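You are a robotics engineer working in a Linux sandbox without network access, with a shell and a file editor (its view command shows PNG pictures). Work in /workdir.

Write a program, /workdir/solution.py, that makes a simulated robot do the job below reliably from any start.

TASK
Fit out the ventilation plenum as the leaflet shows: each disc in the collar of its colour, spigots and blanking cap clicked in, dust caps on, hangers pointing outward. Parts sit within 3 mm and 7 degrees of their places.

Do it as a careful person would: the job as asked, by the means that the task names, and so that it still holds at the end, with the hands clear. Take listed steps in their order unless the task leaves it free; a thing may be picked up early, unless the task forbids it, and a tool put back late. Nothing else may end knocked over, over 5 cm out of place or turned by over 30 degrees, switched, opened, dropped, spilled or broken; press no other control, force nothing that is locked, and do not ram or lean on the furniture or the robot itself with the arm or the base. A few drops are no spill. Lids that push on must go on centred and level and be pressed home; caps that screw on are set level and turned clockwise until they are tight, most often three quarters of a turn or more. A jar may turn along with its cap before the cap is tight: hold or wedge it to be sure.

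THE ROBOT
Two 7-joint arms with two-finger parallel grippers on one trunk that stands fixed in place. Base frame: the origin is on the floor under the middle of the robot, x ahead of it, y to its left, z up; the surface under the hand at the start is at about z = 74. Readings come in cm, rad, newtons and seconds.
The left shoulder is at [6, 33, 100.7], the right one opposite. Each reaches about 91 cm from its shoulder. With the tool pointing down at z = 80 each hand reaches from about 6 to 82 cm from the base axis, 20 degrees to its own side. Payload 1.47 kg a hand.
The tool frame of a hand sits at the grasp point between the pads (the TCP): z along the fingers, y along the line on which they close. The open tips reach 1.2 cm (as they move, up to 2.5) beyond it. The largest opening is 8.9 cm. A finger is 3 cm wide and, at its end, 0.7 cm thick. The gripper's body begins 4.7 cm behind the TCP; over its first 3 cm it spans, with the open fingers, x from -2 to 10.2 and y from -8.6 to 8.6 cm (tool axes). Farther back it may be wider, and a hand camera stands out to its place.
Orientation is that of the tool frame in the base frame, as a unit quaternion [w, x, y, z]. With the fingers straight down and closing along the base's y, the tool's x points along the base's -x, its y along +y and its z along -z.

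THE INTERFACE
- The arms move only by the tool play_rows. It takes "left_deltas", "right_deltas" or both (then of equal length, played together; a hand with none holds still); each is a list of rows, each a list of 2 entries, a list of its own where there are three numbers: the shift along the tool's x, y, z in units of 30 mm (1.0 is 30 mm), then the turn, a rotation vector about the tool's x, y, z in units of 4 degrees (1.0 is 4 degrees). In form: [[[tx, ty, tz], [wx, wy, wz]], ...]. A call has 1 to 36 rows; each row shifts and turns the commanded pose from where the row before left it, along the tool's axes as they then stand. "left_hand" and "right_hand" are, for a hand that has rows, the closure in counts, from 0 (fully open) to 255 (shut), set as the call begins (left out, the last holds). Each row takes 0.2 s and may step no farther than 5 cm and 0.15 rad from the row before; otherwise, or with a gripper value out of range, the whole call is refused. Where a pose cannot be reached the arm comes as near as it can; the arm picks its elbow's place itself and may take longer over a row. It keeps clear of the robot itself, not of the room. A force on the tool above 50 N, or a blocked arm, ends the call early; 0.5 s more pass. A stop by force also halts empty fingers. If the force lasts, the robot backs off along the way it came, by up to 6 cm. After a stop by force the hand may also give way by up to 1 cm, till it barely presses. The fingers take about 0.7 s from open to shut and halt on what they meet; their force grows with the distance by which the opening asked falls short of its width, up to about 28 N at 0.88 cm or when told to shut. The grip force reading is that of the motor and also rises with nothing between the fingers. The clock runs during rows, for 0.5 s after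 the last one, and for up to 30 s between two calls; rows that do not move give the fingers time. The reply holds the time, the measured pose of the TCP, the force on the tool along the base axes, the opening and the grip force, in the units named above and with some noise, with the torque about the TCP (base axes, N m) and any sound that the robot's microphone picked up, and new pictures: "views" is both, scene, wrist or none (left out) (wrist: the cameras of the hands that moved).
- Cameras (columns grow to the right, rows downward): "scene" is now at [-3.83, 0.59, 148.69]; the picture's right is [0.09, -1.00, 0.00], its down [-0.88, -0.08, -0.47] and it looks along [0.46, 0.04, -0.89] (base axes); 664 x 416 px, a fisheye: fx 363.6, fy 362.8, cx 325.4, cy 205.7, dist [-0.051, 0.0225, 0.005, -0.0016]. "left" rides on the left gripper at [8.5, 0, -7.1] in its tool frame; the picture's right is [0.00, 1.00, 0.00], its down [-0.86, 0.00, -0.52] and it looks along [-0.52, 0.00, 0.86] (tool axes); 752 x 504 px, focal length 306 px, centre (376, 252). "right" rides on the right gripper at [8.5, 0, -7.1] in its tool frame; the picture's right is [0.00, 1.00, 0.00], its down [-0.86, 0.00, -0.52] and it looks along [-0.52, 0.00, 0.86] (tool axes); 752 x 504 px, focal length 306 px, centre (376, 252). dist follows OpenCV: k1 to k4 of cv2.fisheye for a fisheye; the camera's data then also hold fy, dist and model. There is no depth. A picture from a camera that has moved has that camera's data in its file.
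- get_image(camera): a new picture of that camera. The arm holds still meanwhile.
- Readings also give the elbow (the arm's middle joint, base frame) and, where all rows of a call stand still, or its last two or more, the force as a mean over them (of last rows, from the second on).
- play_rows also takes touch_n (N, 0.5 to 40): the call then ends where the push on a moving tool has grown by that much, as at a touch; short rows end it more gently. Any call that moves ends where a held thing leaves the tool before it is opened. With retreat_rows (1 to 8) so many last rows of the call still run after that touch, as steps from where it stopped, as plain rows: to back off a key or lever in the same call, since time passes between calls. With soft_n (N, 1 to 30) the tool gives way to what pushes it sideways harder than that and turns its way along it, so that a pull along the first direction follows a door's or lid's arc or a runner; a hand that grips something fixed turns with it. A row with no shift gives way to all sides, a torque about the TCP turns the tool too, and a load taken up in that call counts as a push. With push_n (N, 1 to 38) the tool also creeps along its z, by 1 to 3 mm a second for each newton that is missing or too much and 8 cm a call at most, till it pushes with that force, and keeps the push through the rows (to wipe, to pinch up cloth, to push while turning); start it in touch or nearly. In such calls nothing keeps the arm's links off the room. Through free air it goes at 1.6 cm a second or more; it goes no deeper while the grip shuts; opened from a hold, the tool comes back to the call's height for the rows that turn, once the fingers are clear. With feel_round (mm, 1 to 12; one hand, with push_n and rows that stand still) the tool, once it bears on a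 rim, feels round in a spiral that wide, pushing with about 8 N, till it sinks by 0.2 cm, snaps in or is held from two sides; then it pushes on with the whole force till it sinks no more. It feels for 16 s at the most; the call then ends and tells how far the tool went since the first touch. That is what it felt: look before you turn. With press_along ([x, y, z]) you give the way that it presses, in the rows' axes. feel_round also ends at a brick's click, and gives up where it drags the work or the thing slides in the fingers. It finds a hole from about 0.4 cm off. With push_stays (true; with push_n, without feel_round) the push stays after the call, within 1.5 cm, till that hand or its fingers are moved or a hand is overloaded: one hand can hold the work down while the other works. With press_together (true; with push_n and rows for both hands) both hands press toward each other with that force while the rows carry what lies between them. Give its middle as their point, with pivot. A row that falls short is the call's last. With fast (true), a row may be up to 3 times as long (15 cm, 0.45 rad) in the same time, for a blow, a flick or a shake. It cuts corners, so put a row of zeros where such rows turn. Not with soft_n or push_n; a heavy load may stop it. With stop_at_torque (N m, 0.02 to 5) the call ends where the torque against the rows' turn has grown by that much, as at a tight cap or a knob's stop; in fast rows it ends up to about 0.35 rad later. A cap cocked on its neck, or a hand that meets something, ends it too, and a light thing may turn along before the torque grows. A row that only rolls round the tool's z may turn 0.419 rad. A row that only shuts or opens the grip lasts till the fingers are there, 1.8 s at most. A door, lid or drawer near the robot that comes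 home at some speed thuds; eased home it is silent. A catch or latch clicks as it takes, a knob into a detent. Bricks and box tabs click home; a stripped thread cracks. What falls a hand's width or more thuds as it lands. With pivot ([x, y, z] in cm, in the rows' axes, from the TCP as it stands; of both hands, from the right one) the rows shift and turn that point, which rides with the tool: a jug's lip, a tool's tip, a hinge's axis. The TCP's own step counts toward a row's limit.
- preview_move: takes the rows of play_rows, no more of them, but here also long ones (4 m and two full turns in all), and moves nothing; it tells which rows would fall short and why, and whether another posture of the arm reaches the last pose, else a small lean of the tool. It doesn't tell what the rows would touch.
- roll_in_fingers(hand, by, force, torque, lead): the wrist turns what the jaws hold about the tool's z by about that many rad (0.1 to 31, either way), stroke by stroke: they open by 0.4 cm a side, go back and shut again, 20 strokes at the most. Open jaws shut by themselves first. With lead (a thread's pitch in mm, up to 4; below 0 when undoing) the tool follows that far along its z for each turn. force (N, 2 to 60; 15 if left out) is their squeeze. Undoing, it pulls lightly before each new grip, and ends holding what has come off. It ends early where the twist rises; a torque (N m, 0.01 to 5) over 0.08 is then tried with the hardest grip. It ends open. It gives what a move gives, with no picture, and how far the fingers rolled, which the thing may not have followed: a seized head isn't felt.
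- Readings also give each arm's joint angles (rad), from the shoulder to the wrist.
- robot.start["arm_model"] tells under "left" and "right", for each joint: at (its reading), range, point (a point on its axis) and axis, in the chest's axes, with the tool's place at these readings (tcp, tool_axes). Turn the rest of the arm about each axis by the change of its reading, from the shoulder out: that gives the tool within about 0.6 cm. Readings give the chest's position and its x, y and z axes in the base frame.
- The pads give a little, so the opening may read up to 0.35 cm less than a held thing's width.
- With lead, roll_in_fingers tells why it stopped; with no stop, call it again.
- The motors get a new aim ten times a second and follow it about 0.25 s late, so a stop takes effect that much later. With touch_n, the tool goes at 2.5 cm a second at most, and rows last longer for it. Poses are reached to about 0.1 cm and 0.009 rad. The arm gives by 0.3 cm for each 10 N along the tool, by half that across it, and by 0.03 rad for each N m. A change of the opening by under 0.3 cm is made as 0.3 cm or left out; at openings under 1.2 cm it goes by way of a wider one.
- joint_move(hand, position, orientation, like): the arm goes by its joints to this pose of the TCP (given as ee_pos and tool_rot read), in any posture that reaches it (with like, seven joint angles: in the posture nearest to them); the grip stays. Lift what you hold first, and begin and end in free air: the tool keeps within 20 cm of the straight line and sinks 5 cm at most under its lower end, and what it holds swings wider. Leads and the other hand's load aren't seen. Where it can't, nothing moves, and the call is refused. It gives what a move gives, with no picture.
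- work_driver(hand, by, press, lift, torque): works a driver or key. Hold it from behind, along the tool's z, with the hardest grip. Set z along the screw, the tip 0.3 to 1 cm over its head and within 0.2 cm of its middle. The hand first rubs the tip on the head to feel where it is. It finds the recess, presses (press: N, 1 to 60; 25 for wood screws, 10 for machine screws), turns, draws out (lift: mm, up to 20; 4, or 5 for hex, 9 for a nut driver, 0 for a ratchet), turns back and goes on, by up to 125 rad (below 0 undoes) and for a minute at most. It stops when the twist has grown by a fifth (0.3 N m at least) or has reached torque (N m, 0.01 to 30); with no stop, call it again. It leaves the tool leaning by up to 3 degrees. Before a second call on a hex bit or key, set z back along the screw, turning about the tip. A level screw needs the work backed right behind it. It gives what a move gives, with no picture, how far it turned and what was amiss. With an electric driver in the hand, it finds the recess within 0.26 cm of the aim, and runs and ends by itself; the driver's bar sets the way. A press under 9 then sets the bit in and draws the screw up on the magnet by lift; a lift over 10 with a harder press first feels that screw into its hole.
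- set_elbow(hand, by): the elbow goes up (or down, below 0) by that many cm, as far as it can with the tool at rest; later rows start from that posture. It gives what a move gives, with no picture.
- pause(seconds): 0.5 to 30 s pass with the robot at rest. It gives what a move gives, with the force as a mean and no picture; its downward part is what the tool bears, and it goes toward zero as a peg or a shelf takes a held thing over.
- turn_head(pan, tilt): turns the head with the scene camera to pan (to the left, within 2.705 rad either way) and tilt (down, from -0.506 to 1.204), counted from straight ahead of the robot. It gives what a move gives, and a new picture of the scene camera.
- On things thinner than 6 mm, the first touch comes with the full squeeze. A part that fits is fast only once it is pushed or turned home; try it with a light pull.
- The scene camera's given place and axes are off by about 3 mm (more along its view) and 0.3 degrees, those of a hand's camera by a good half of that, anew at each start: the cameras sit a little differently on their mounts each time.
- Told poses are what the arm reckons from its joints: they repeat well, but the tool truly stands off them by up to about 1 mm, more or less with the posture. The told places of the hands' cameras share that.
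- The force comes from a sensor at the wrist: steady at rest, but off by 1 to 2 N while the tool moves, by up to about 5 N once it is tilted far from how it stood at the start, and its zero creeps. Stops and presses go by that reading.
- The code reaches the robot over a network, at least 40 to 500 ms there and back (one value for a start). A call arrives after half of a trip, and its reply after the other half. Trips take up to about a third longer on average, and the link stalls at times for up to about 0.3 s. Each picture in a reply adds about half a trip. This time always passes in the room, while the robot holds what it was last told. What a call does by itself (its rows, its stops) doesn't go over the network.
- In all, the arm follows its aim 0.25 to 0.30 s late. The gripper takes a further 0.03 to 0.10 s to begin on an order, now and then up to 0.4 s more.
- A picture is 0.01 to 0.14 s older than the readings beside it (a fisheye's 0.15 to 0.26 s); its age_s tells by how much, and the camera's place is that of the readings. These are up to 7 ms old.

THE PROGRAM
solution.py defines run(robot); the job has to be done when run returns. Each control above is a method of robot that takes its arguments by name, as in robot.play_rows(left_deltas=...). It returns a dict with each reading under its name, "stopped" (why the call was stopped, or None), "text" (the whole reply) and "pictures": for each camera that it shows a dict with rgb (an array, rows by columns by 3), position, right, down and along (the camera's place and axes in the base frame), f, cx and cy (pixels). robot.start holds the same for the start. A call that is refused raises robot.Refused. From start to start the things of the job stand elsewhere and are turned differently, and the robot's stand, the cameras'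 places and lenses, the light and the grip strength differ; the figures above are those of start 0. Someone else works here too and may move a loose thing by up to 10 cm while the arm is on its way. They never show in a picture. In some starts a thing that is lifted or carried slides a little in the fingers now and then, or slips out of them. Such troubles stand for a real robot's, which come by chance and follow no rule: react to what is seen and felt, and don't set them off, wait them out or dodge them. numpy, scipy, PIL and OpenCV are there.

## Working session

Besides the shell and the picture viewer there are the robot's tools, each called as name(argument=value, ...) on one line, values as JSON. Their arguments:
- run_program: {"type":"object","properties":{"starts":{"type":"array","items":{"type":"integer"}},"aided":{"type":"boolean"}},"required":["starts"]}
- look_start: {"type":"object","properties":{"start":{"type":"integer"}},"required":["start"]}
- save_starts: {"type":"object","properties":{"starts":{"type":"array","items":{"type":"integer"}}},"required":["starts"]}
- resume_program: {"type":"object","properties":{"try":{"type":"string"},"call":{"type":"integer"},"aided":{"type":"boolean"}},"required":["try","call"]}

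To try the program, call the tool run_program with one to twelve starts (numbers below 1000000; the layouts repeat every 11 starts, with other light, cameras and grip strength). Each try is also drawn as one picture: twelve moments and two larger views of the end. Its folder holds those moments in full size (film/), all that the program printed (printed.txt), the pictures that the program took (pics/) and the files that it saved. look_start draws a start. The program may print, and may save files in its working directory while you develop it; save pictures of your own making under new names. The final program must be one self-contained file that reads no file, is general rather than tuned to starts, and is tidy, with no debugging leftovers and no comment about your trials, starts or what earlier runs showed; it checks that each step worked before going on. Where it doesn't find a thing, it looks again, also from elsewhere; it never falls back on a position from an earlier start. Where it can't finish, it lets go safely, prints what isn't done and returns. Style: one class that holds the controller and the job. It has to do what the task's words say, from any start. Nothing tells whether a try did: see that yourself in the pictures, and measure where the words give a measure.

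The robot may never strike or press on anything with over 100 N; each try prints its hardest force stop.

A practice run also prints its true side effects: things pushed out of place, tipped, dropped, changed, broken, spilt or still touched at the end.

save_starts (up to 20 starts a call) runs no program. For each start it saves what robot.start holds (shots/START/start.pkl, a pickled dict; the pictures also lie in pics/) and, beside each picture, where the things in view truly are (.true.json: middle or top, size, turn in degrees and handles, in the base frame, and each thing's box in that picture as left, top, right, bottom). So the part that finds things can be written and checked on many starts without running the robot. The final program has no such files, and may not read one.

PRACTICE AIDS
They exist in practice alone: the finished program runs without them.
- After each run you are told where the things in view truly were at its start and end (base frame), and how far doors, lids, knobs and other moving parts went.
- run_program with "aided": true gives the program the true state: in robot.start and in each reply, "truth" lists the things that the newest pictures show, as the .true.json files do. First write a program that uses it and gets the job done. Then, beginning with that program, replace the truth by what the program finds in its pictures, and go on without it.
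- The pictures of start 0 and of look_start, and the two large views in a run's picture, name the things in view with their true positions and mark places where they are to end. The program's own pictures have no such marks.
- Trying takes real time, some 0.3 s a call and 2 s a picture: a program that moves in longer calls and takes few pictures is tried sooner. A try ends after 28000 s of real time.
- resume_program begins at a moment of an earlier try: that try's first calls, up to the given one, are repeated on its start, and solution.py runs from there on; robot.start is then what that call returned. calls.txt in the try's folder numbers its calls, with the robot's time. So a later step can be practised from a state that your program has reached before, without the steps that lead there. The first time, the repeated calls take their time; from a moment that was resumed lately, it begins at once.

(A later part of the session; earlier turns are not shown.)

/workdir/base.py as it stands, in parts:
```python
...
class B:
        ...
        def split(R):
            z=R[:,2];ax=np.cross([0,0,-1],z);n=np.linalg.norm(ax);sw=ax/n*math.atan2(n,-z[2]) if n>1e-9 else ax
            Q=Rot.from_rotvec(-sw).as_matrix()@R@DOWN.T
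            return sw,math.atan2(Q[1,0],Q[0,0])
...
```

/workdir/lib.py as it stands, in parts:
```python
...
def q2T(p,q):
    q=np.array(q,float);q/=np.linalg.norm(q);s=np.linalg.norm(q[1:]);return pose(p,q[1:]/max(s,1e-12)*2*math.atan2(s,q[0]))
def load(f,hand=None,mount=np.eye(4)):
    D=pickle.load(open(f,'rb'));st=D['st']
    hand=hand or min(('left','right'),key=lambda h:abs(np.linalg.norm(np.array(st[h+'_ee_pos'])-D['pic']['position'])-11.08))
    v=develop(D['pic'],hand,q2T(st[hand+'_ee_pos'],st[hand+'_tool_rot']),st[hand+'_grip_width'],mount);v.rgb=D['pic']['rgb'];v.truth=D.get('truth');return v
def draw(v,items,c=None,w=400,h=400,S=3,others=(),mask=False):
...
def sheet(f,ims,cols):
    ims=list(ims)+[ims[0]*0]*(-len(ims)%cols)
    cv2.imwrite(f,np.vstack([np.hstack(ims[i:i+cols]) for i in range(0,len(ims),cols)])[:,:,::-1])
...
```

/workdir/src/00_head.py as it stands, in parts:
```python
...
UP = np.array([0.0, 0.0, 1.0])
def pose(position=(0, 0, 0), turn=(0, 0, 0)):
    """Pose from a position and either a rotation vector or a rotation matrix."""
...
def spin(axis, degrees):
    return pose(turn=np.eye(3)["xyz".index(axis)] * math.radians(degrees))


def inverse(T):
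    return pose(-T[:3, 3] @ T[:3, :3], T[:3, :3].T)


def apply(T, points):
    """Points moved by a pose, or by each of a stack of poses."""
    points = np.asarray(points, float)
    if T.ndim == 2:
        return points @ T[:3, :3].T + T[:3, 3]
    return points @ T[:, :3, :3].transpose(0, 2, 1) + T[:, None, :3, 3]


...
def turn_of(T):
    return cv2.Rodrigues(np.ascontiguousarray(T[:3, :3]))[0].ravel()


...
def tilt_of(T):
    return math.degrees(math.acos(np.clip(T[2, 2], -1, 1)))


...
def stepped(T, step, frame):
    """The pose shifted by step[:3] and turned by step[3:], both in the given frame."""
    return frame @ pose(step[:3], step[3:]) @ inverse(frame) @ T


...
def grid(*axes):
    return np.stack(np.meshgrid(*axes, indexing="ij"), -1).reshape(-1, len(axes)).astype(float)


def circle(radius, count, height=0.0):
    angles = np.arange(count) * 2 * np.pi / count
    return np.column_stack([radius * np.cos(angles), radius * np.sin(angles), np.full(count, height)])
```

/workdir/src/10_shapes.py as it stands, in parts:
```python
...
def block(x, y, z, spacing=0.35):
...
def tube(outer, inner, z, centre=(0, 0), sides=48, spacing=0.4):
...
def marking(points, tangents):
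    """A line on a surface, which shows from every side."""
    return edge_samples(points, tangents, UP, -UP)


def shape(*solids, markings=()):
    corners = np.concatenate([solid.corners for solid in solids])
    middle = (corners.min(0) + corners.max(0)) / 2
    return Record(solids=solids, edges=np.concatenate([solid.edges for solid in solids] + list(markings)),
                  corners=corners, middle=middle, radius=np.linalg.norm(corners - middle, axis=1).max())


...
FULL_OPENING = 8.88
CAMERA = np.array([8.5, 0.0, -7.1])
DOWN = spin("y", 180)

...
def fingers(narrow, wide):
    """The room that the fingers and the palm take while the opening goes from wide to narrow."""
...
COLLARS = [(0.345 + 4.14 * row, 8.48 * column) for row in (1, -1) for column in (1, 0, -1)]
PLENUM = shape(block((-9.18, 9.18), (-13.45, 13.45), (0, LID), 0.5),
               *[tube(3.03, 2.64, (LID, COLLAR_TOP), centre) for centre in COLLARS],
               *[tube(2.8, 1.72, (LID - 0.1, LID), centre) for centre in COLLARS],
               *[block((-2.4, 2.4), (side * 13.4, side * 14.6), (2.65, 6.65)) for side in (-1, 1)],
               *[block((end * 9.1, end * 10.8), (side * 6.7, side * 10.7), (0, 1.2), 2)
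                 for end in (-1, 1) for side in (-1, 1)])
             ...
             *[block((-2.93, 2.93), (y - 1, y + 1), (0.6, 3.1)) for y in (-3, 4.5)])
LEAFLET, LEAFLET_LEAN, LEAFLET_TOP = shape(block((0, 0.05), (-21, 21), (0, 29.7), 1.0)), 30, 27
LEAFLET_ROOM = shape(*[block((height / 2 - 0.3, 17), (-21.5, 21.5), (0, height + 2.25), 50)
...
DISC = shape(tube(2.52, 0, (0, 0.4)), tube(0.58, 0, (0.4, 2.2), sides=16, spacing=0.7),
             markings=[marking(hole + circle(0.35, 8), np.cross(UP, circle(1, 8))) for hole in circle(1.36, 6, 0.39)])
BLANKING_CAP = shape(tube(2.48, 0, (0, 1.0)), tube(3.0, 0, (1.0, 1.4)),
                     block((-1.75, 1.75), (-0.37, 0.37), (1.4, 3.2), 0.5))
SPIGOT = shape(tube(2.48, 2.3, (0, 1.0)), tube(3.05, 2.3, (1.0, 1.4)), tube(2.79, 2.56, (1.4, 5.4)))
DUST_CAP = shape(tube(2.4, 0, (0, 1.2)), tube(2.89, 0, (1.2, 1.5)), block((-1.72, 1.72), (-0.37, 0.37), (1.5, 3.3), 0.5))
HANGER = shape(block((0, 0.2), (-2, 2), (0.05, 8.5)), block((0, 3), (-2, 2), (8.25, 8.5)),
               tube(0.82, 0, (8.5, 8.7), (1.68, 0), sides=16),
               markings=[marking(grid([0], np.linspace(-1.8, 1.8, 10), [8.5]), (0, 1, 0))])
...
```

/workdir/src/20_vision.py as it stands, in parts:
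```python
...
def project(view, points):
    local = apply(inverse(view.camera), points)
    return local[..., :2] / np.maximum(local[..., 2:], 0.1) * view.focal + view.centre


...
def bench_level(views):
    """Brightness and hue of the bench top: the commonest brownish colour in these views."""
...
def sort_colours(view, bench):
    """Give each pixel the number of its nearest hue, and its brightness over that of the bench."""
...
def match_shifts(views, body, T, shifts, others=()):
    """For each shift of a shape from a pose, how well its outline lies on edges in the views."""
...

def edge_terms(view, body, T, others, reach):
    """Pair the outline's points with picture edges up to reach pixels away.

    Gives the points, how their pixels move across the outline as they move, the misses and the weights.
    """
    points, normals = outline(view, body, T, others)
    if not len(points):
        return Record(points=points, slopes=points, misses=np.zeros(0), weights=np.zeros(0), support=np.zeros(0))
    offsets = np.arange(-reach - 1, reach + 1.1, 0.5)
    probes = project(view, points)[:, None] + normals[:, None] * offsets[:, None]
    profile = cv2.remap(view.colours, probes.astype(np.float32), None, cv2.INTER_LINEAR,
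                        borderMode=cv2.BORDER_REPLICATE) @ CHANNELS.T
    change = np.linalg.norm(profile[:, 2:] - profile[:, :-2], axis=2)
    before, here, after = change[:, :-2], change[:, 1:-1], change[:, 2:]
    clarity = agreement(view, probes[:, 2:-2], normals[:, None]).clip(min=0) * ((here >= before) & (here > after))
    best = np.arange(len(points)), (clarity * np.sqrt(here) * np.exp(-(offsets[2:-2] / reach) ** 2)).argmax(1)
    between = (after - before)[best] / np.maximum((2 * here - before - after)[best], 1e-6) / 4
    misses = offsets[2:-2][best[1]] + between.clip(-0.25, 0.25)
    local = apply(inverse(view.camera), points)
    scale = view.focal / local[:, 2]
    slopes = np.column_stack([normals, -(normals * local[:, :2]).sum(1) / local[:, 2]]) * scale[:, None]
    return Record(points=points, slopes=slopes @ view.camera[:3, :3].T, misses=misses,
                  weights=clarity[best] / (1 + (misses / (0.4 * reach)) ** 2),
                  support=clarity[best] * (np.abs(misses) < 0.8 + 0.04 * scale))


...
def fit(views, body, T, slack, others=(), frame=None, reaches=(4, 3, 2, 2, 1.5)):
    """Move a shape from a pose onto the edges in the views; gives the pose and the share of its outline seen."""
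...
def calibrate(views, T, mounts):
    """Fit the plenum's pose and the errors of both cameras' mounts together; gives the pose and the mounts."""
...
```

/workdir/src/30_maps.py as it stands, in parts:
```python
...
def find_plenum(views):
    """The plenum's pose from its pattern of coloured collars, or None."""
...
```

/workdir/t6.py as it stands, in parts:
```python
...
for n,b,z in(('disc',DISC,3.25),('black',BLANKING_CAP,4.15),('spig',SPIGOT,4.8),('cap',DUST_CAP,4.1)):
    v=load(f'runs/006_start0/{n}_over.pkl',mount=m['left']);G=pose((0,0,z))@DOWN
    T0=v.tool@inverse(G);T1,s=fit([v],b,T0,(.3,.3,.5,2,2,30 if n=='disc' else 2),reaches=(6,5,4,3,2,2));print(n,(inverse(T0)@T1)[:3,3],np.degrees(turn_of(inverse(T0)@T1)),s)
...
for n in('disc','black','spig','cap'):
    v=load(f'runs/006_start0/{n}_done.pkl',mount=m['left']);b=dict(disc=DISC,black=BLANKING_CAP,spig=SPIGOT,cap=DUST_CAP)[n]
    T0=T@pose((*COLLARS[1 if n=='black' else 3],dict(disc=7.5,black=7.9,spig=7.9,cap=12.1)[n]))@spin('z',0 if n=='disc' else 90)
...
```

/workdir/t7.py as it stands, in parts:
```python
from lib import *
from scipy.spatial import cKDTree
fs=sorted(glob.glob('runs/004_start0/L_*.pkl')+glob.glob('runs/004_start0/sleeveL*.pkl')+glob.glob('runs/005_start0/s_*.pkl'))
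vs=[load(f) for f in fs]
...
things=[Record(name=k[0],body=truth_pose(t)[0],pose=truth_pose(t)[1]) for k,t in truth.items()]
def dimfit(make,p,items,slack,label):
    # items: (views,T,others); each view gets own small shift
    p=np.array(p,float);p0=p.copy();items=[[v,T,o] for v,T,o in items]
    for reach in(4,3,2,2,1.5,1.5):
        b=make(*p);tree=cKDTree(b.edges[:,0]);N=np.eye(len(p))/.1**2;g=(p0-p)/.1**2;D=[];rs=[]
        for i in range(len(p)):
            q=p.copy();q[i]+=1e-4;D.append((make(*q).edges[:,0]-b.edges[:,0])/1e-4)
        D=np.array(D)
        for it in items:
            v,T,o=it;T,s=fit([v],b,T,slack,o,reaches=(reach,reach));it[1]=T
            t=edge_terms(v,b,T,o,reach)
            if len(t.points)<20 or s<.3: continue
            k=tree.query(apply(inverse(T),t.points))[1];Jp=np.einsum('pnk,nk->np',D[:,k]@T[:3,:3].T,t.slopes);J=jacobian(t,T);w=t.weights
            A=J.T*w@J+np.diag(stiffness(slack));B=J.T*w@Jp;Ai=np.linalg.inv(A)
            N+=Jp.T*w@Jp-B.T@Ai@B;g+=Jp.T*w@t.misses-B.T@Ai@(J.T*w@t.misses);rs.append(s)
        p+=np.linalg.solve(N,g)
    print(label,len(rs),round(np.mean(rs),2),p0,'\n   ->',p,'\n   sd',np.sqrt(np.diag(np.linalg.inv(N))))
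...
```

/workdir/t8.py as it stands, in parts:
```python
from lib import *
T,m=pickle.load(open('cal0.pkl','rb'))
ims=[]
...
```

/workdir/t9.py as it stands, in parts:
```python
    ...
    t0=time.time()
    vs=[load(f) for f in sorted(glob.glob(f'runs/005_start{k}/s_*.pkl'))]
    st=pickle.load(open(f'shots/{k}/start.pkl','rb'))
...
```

```bash
cd /workdir && python - <<'E'
s=open('src/10_shapes.py').read()
s=s.replace("shape(block((0, 0.05), (-21, 21), (0, 29.7), 1.0))","shape(block((0, 0.05), (-21, 21), (0.5, 30.2), 1.0))")
s=s.replace('''CAMERA = np.array([8.5, 0.0, -7.1])
''','''CAMERA, CAMERA_SLANT = np.array([8.5, 0.0, -7.1]), 31.1
''')
open('src/10_shapes.py','w').write(s)
s=open('src/20_vision.py').read()
s=s.replace('''def edge_terms(''','''def best_match(views, body, T, frame, turns, shifts, others=()):
    """The pose that suits the views best among some turns and shifts of T in a frame; small changes are preferred."""
    turned = [stepped(T, np.r_[0, 0, 0, np.radians(turn)], frame) for turn in turns]
    shifts = shifts @ frame[:3, :3].T
    scores = np.array([match_shifts(views, body, candidate, shifts, others) for candidate in turned])
    scores -= 0.002 * np.linalg.norm(turns, axis=1)[:, None] + 0.03 * np.linalg.norm(shifts, axis=1)
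    turn, shift = np.unravel_index(scores.argmax(), scores.shape)
    return pose(shifts[shift]) @ turned[turn]


def edge_terms(''')
open('src/20_vision.py','w').write(s)
s=open('src/00_head.py').read()
s=s.replace('''def circle(''','''def span(limit, step):
    """Evenly spaced values from -limit to limit."""
    return np.linspace(-limit, limit, 2 * round(limit / step) + 1)


def circle(''')
open('src/00_head.py','w').write(s)
E
cat > t11.py <<'E'
from lib import *
T0,m=pickle.load(open('cal0.pkl','rb'));ims=[];P=Record(body=PLENUM,pose=T0)
f=math.radians(45);z=np.array([math.sin(f),0,-math.cos(f)]);x=np.array([-math.cos(f),0,-math.sin(f)]);GH=pose(np.array([.6,0,7.3])-z*1.2,np.c_[x,np.cross(z,x),z])
S=lambda i,z:T0@pose((*COLLARS[i],z))@spin('z',90)
for n,b,h,G,seat in[('disc',DISC,'left',pose((0,0,3.43))@DOWN,S(3,7.5)),('black',BLANKING_CAP,'left',pose((0,0,4.11))@DOWN,S(1,7.9)),('spig',SPIGOT,'left',pose((0,0,4.82))@DOWN,S(3,7.9)),('cap',DUST_CAP,'left',pose((0,0,4.12))@DOWN,S(3,12.1)),('spig2',SPIGOT,'left',pose((0,0,4.76))@DOWN,S(0,7.9)),('hang',HANGER,'right',GH,T0@pose((0,13.85,2.95))@spin('z',90))]:
    v=load(f'runs/006_start0/{n}_over.pkl',h,m[h]);T=v.tool@inverse(G);pads=v.tool@pose(UP*1.5)
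    for d in((0,0,0,0,0,0),(.7,0,-.6,0,.15,0)):
        t0=time.time();Q=best_match([v],b,stepped(T,np.array(d),pads),pads,grid([0],span(20,4),[0]),grid(span(1.5,.15),[0],span(1.5,.15)))
        Q,s=fit([v],b,Q,(.2,.03,.2,.5,2,1),frame=pads);D=inverse(v.tool)@Q@G
        print(n,round(s,2),(Q-T)[:3,3]@v.tool[:3,:3],np.degrees(turn_of(D)),round(time.time()-t0,2))
    H=Record(body=b,pose=Q);L,s2=fit([v],PLENUM,T0,(.1,.1,.03,0,0,.2),[H],frame=seat);print('    plenum',round(s2,2),(L@inverse(T0)@seat-seat)[:3,3])
    ims.append(draw(v,[(b,Q)],w=600,h=450,S=2.5))
    v=load(f'runs/006_start0/{n}_done.pkl',h,m[h]);Q,s=fit([v],b,seat,(.3,.3,.3,3,3,5),[P]);print('    done',round(s,2),(Q-seat)[:3,3],round(tilt_of(Q),1))
    ims.append(draw(v,[(b,Q)],w=600,h=450,S=3,others=[P]))
sheet('v/a.png',ims[::2]+ims[1::2],3)
E
python t11.py
```

```text
disc 0.6 [-0.28 -0.05  0.45] [0.27 1.11 0.09] 0.02
disc 0.34 [ 1.43 -0.01 -0.22] [ 0.01 17.98  0.04] 0.02
    plenum 0.85 [-0.04  0.01 -0.02]
    done 0.73 [ 0.    0.11 -0.06] 0.8
black 0.64 [ 0.02 -0.04 -0.  ] [ 0.27 -0.18  0.08] 0.02
black 0.66 [ 0.1  -0.04 -0.03] [ 0.27  1.77 -0.02] 0.02
    plenum 0.84 [ 0.02 -0.07  0.06]
    done 0.68 [ 0.05  0.01 -0.07] 0.9
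spig 0.55 [ 0.86 -0.05 -0.34] [ 0.06  3.68 -0.49] 0.04
spig 0.55 [ 0.86 -0.05 -0.32] [ 0.05  3.76 -0.48] 0.03
    plenum 0.71 [-0.01  0.01 -0.01]
    done 0.61 [0.09 0.01 0.08] 0.8
cap 0.66 [-0.11 -0.03  0.08] [0.14 2.85 0.06] 0.02
cap 0.63 [-0.1  -0.04  0.08] [0.17 3.42 0.11] 0.02
    plenum 0.65 [0.03 0.01 0.  ]
    done 0.78 [ 0.07  0.18 -0.1 ] 0.6
spig2 0.57 [ 0.29 -0.04  0.06] [ 0.23  6.77 -0.02] 0.04
spig2 0.58 [ 0.33 -0.02  0.03] [0.03 7.01 0.  ] 0.03
    plenum 0.65 [ 0.01 -0.04 -0.04]
    done 0.5 [ 0.05  0.02 -0.01] 0.6
hang 0.58 [-0.46 -0.07  0.69] [ 0.16 -4.84 -0.45] 0.03
hang 0.59 [-0.45 -0.07  0.68] [ 0.18 -3.94 -0.46] 0.02
    plenum 0.14 [ 0.01 -0.   -0.01]
    done 0.53 [ 0.19 -0.23 -0.08] 2.7
```

View /workdir/v/a.png

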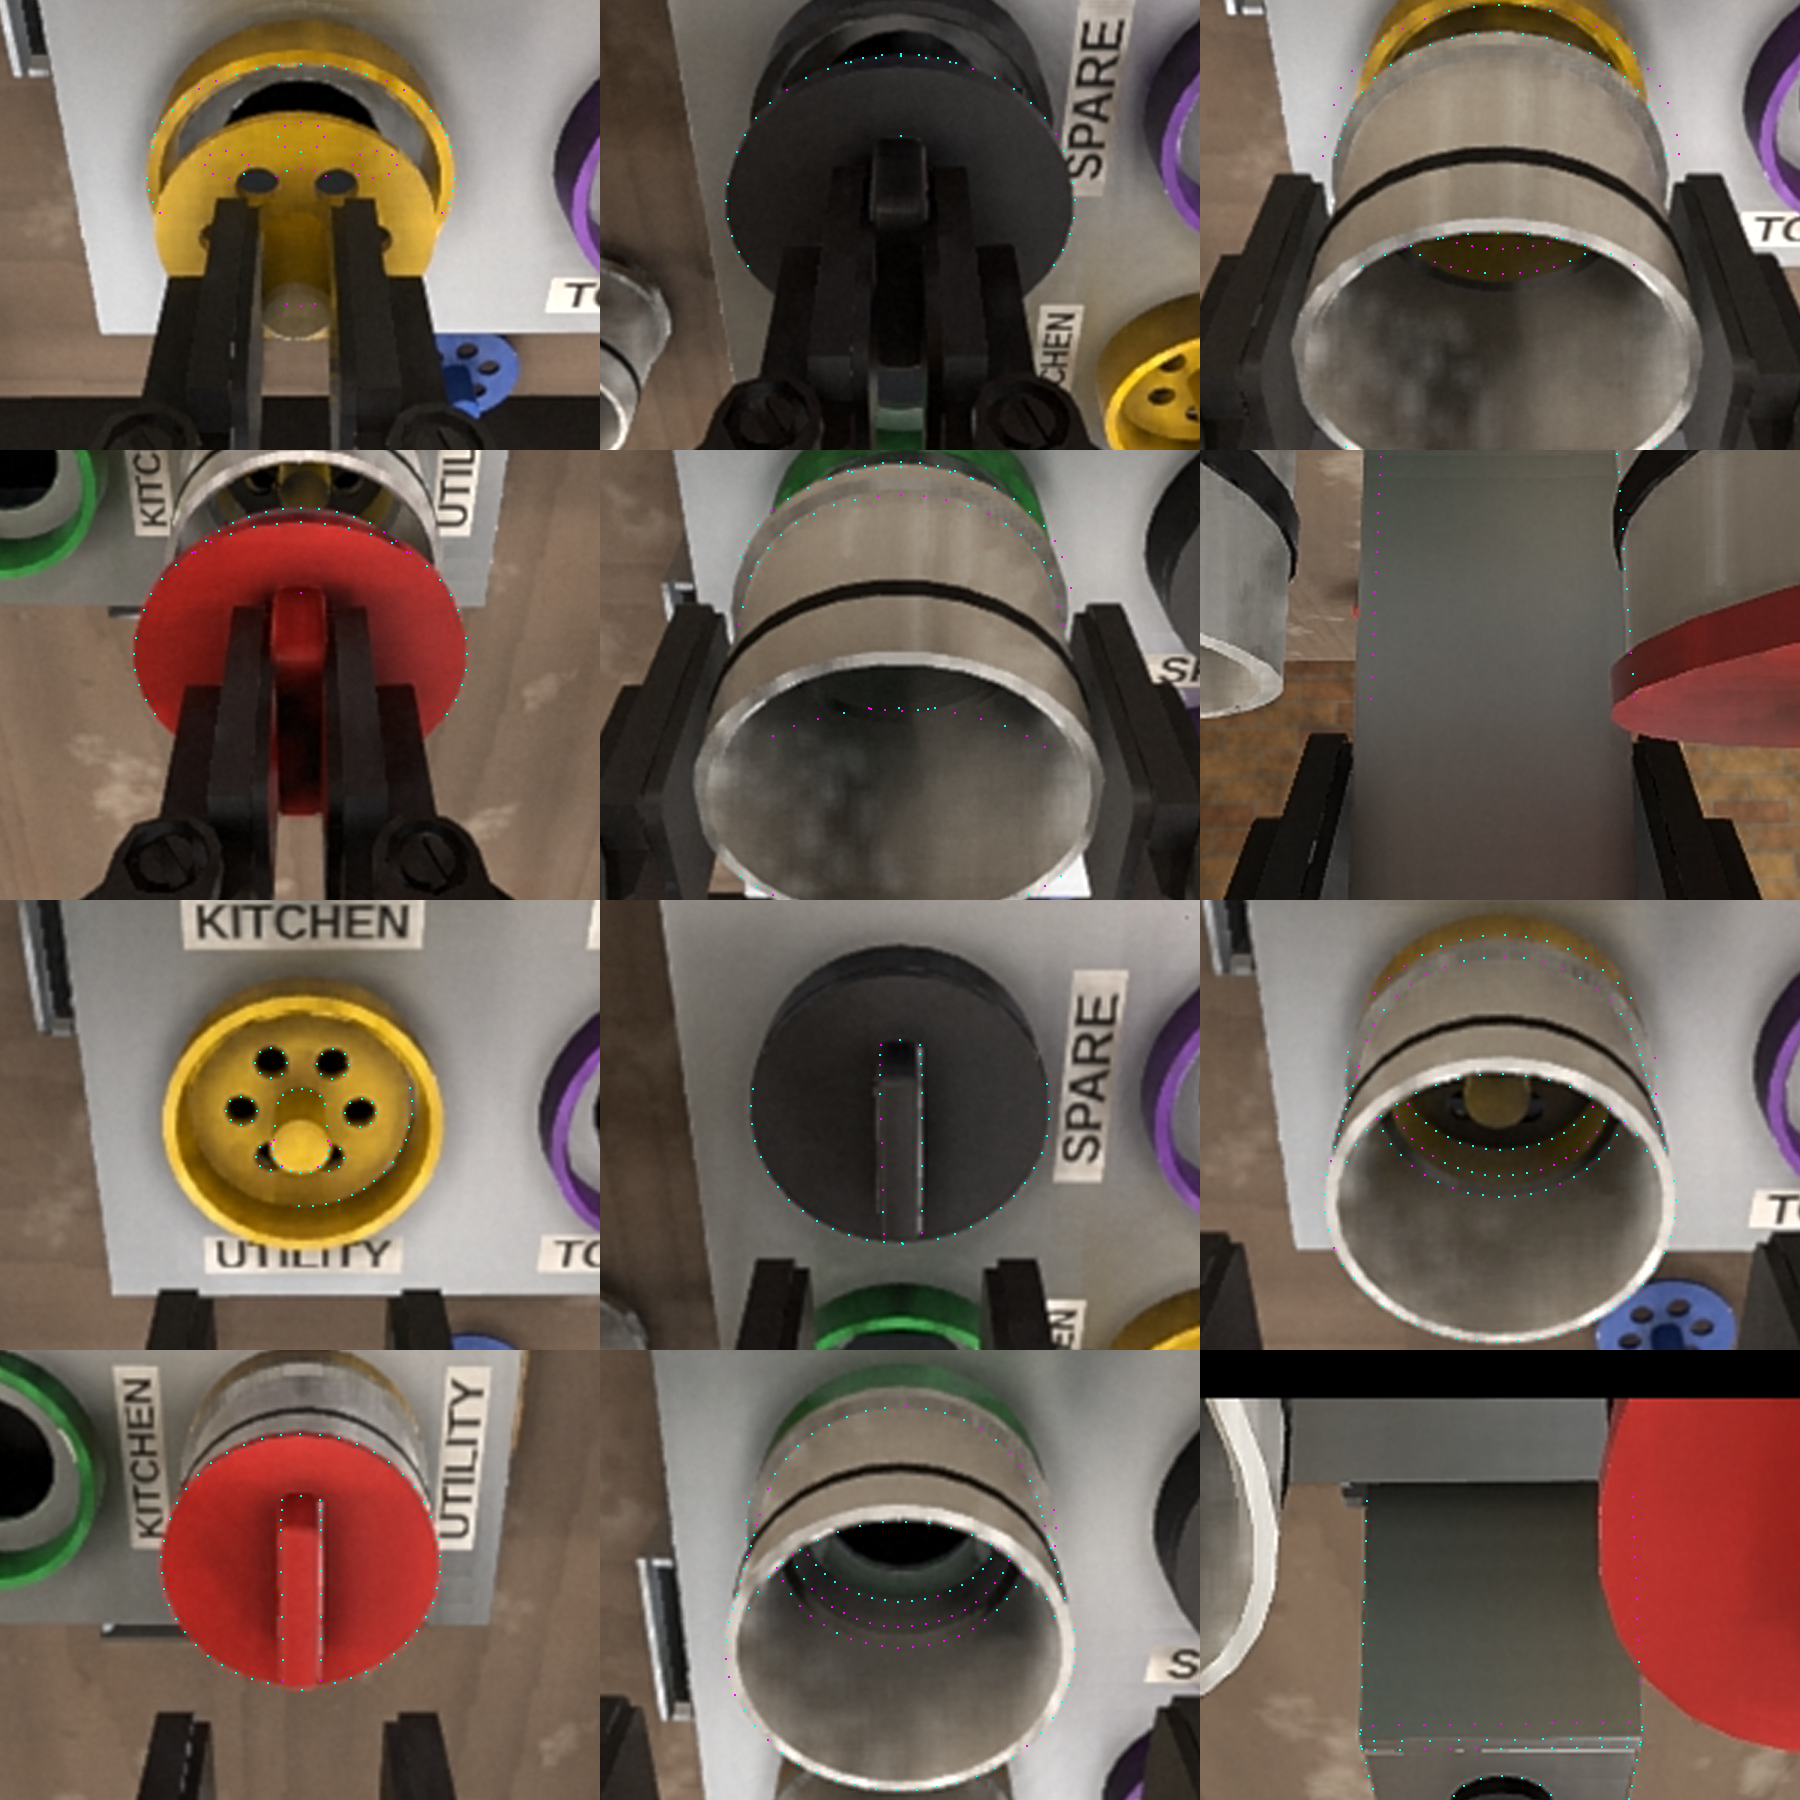

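```bash
cd /workdir && cat > t12.py <<'E'
from lib import *
ims=[]
for k,n in((1,'spig'),(1,'black'),(2,'cap'),(0,'disc')):
    for s in('shut','own','a','b','c'):
        f=f'runs/005_start{k}/{n}_{s}.pkl';v=load(f);D=pickle.load(open(f,'rb'));h='left' if k==1 else 'right'
        tool=q2T(D['st'][h+'_ee_pos'],D['st'][h+'_tool_rot'])
        ims.append(draw(v,[],c=project(v,apply(tool,(0,0,2.5))),w=380,h=380,S=2.2 if s in('shut','own') else 3))
sheet('v/a.png',ims,5)
E
python t12.py
```

```text
(no output)
```

View /workdir/v/a.png

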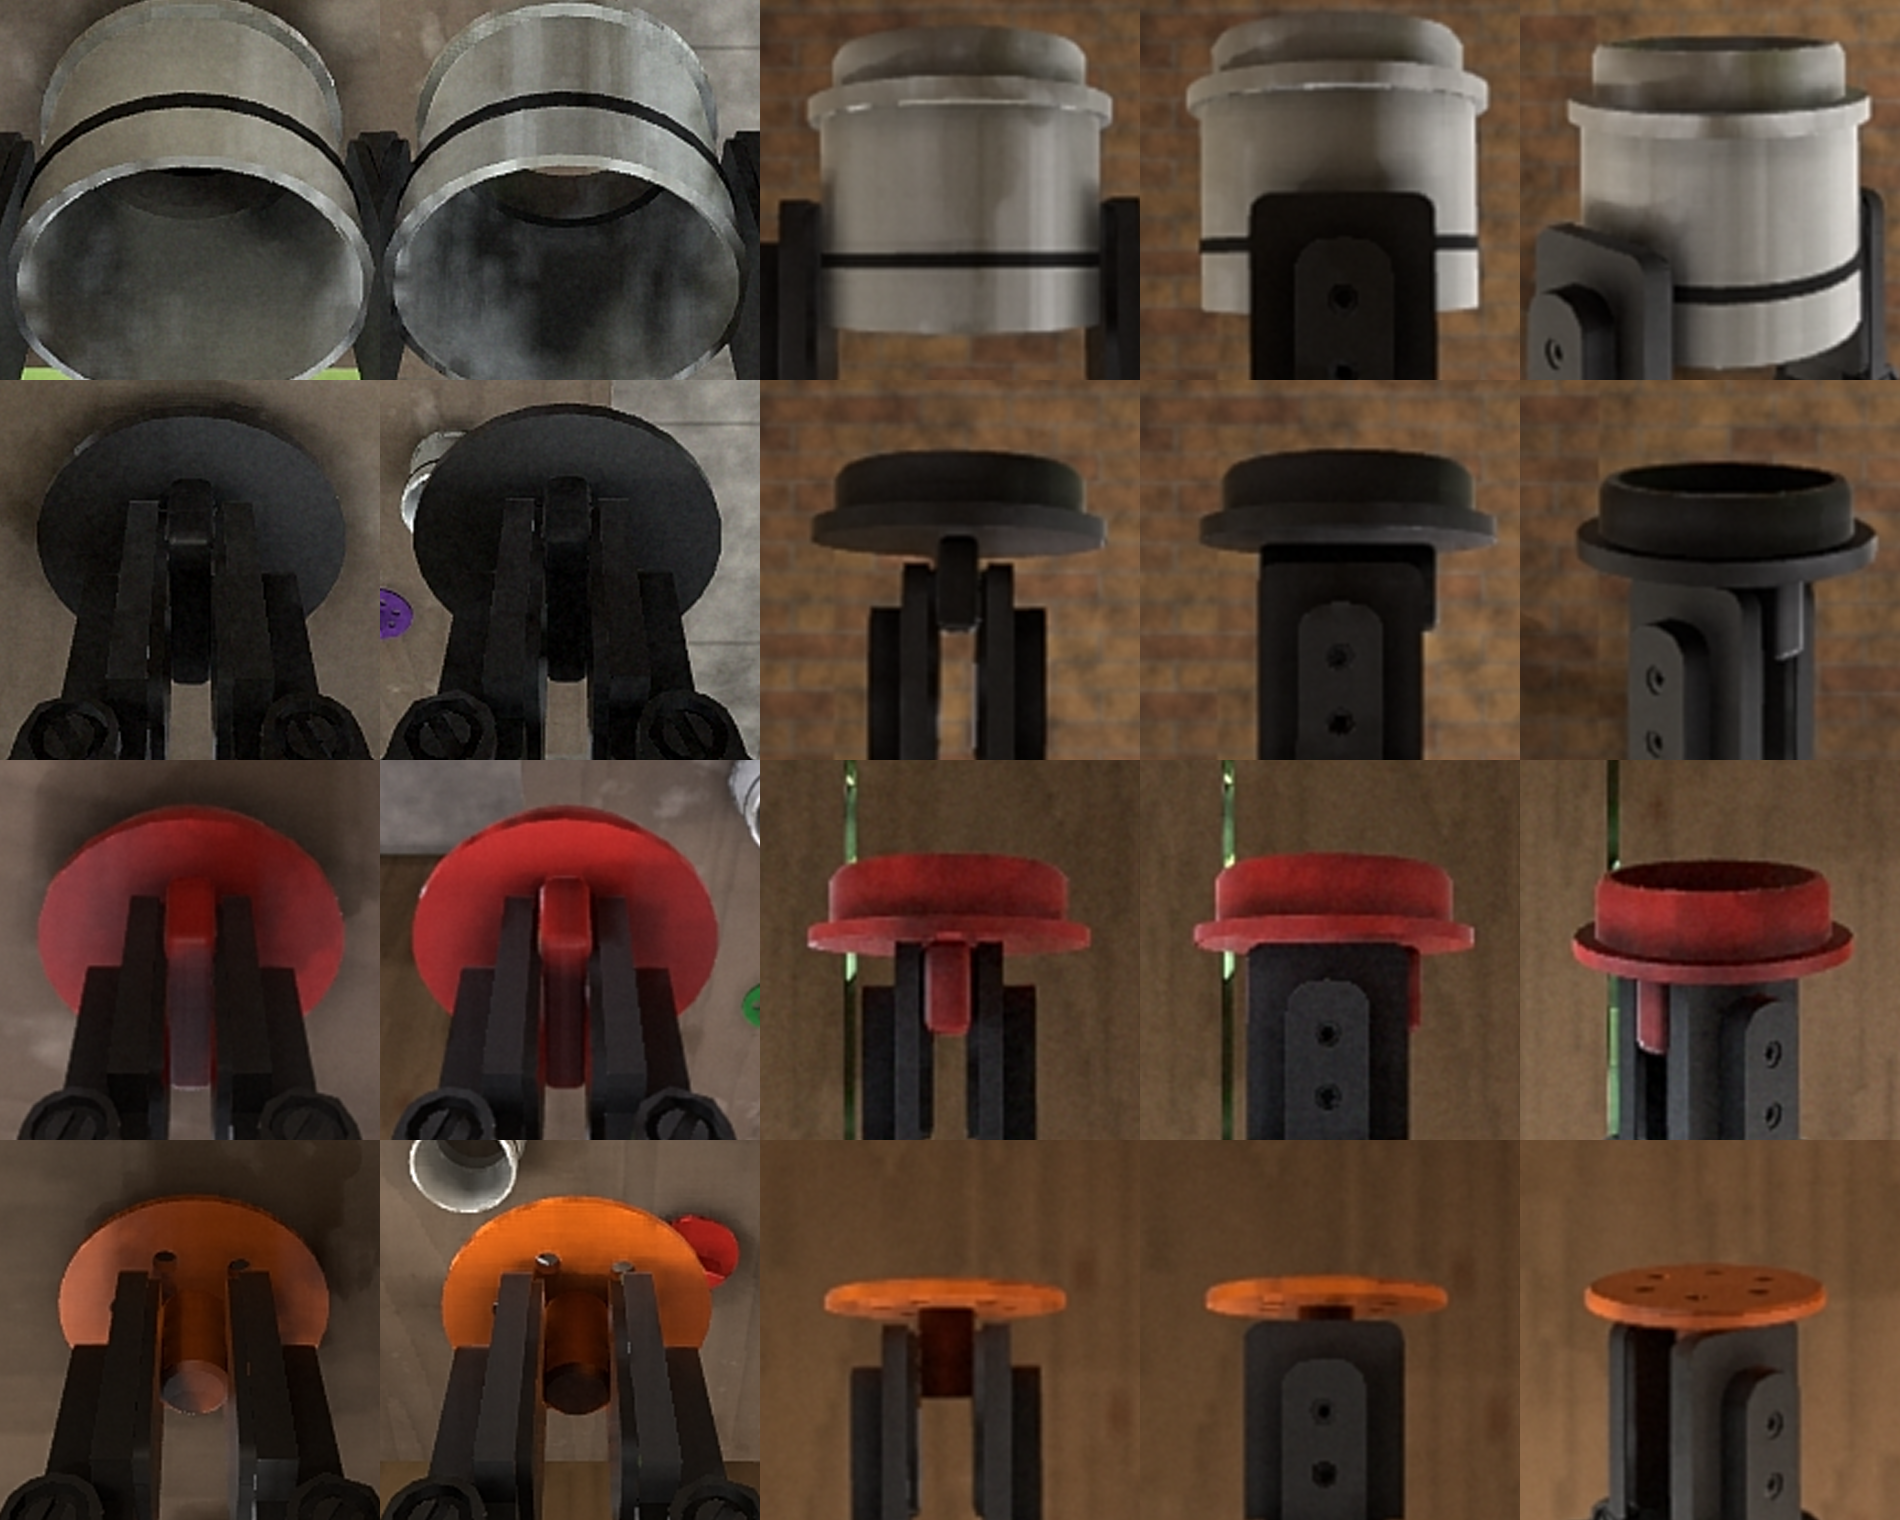

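```bash
cd /workdir && cat > t12.py <<'E'
from lib import *
exec(open('t7.py').read().split("def its")[0].split("def dimfit")[1].join(["from scipy.spatial import cKDTree\ndef dimfit",""]))
def cal(k):
    vs=[load(f) for f in sorted(glob.glob(f'runs/005_start{k}/s_*.pkl'))]
    for h in SIDES:
        b=bench_level([v for v in vs if v.hand==h])
        for v in vs:
            if v.hand==h: sort_colours(v,b)
    return calibrate(vs,find_plenum(vs),dict(left=np.eye(4),right=np.eye(4)))[1]
M={1:cal(1),2:cal(2),0:pickle.load(open('cal0.pkl','rb'))[1]}
ring=lambda r,z:marking(circle(r,48,z),np.cross(UP,circle(1,48)))
mk=lambda r0,z0,rf,z1,r,ri,h,a,b:shape(tube(r0,2.3,(0,z0),spacing=9),tube(rf,2.3,(z0,z1),spacing=9),tube(r,ri,(z1,h),spacing=.45),markings=[ring(r,a),ring(r,b)])
S2=mk(2.48,1,3.05,1.4,2.79,2.56,5.4,4.05,4.3)
items={}
for k,n,b,z in((1,'spig',S2,5.2),(1,'black',BLANKING_CAP,3.8),(2,'cap',DUST_CAP,3.8),(0,'disc',DISC,3.2)):
    h='left' if k==1 else 'right'
    for s in('shut','own','a','b','c'):
        f=f'runs/005_start{k}/{n}_{s}.pkl';v=load(f);v.camera=v.told@M[k][v.hand];D=pickle.load(open(f,'rb'))
        tool=q2T(D['st'][h+'_ee_pos'],D['st'][h+'_tool_rot']);G=pose((0,0,z))@DOWN;T=tool@inverse(G);pads=tool@pose(UP*1.5)
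        O=[] if v.hand==h else [Record(body=fingers(*[round(D['st'][h+'_grip_width'],1)]*2),pose=tool)]
        Q=best_match([v],b,T,pads,grid([0],span(8,4),[0]),grid(span(1.5,.15),[0],span(1.5,.15)),O)
        Q,sp=fit([v],b,Q,(.2,.03 if v.hand==h else .1,.2,.5,2,1),O,frame=pads)
        print(n,s,round(sp,2),(Q-T)[:3,3]@tool[:3,:3],np.degrees(turn_of(inverse(tool)@Q@G)));items.setdefault(n,[]).append((v,Q,O))
S=(.05,.05,.1,.3,.3,1)
dimfit(mk,(2.48,1,3.05,1.4,2.79,2.56,5.4,4.05,4.3),items['spig'],S,'spig')
cap=lambda r0,z0,r,z1,l,w,h:shape(tube(r0,0,(0,z0),spacing=9),tube(r,0,(z0,z1),spacing=9),block((-l,l),(-w,w),(z1,h),.37))
dimfit(cap,(2.4,1.2,2.89,1.5,1.72,.37,3.3),items['cap'],S,'dust')
dimfit(cap,(2.48,1.0,3.0,1.4,1.75,.37,3.2),items['black'],S,'black')
dimfit(lambda r,h,kr,kh:shape(tube(r,0,(0,h),spacing=9),tube(kr,0,(h,kh),sides=16,spacing=.55)),(2.52,.4,.58,2.2),items['disc'],S,'disc')
E
python t12.py
```

```text
spig shut 0.65 [-0.03  0.05  0.18] [-0.14  0.36 -0.13]
spig own 0.62 [ 0.02 -0.01  0.15] [-0.06  0.3   0.02]
spig a 0.72 [0.18 0.13 0.2 ] [-0.24  0.02  0.02]
spig b 0.7 [-0.07  0.15  0.49] [-0.11  0.34 -0.04]
spig c 0.65 [-0.18  0.07  0.52] [-0.17  0.52 -0.01]
black shut 0.64 [-0.21  0.05  0.6 ] [-0.33  3.   -0.09]
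black own 0.72 [-0.08 -0.02  0.68] [ 0.04  1.38 -0.07]
black a 0.75 [-0.32  0.07  0.87] [-0.31 -0.13  0.04]
black b 0.71 [-0.28  0.01  0.82] [-0.16 -0.19 -0.01]
black c 0.68 [-0.3  -0.03  0.79] [-0.13 -0.4  -0.09]
cap shut 0.7 [-0.15  0.1   0.26] [-0.46 -2.56 -0.08]
cap own 0.75 [-0.16 -0.01  0.26] [-0.   -2.42 -0.  ]
cap a 0.55 [-0.93 -0.11  0.4 ] [ 0.02 -0.57  0.11]
cap b 0.58 [-0.1   0.05  0.3 ] [-0.06  0.07 -0.  ]
cap c 0.7 [-0.    0.12  0.27] [-0.38  0.58 -0.03]
disc shut 0.4 [-0.37 -0.07  0.49] [0.36 3.33 0.37]
disc own 0.54 [-0.17 -0.09  0.15] [ 0.41 -0.07  0.26]
disc a 0.52 [ 0.07 -0.02  0.13] [-0.13  2.08  0.06]
disc b 0.48 [-0.03  0.03  0.13] [ 0.5  0.4 -0. ]
disc c 0.72 [0.05 0.1  0.15] [-0.51  0.66  0.02]
spig 5 0.7 [2.48 1.   3.05 1.4  2.79 2.56 5.4  4.05 4.3 ] 
   -> [2.42 1.07 3.07 1.45 2.81 2.57 5.43 4.03 4.33] 
   sd [0.03 0.01 0.01 0.01 0.01 0.01 0.01 0.01 0.01]
dust 5 0.68 [2.4  1.2  2.89 1.5  1.72 0.37 3.3 ] 
   -> [2.37 1.21 2.91 1.44 1.69 0.38 3.25] 
   sd [0.02 0.02 0.01 0.02 0.04 0.04 0.05]
black 5 0.68 [2.48 1.   3.   1.4  1.75 0.37 3.2 ] 
   -> [2.44 1.03 3.01 1.41 1.76 0.35 3.18] 
   sd [0.02 0.02 0.01 0.02 0.02 0.02 0.03]
disc 5 0.65 [2.52 0.4  0.58 2.2 ] 
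   -> [2.52 0.32 0.61 2.17] 
   sd [0.02 0.02 0.02 0.03]
```

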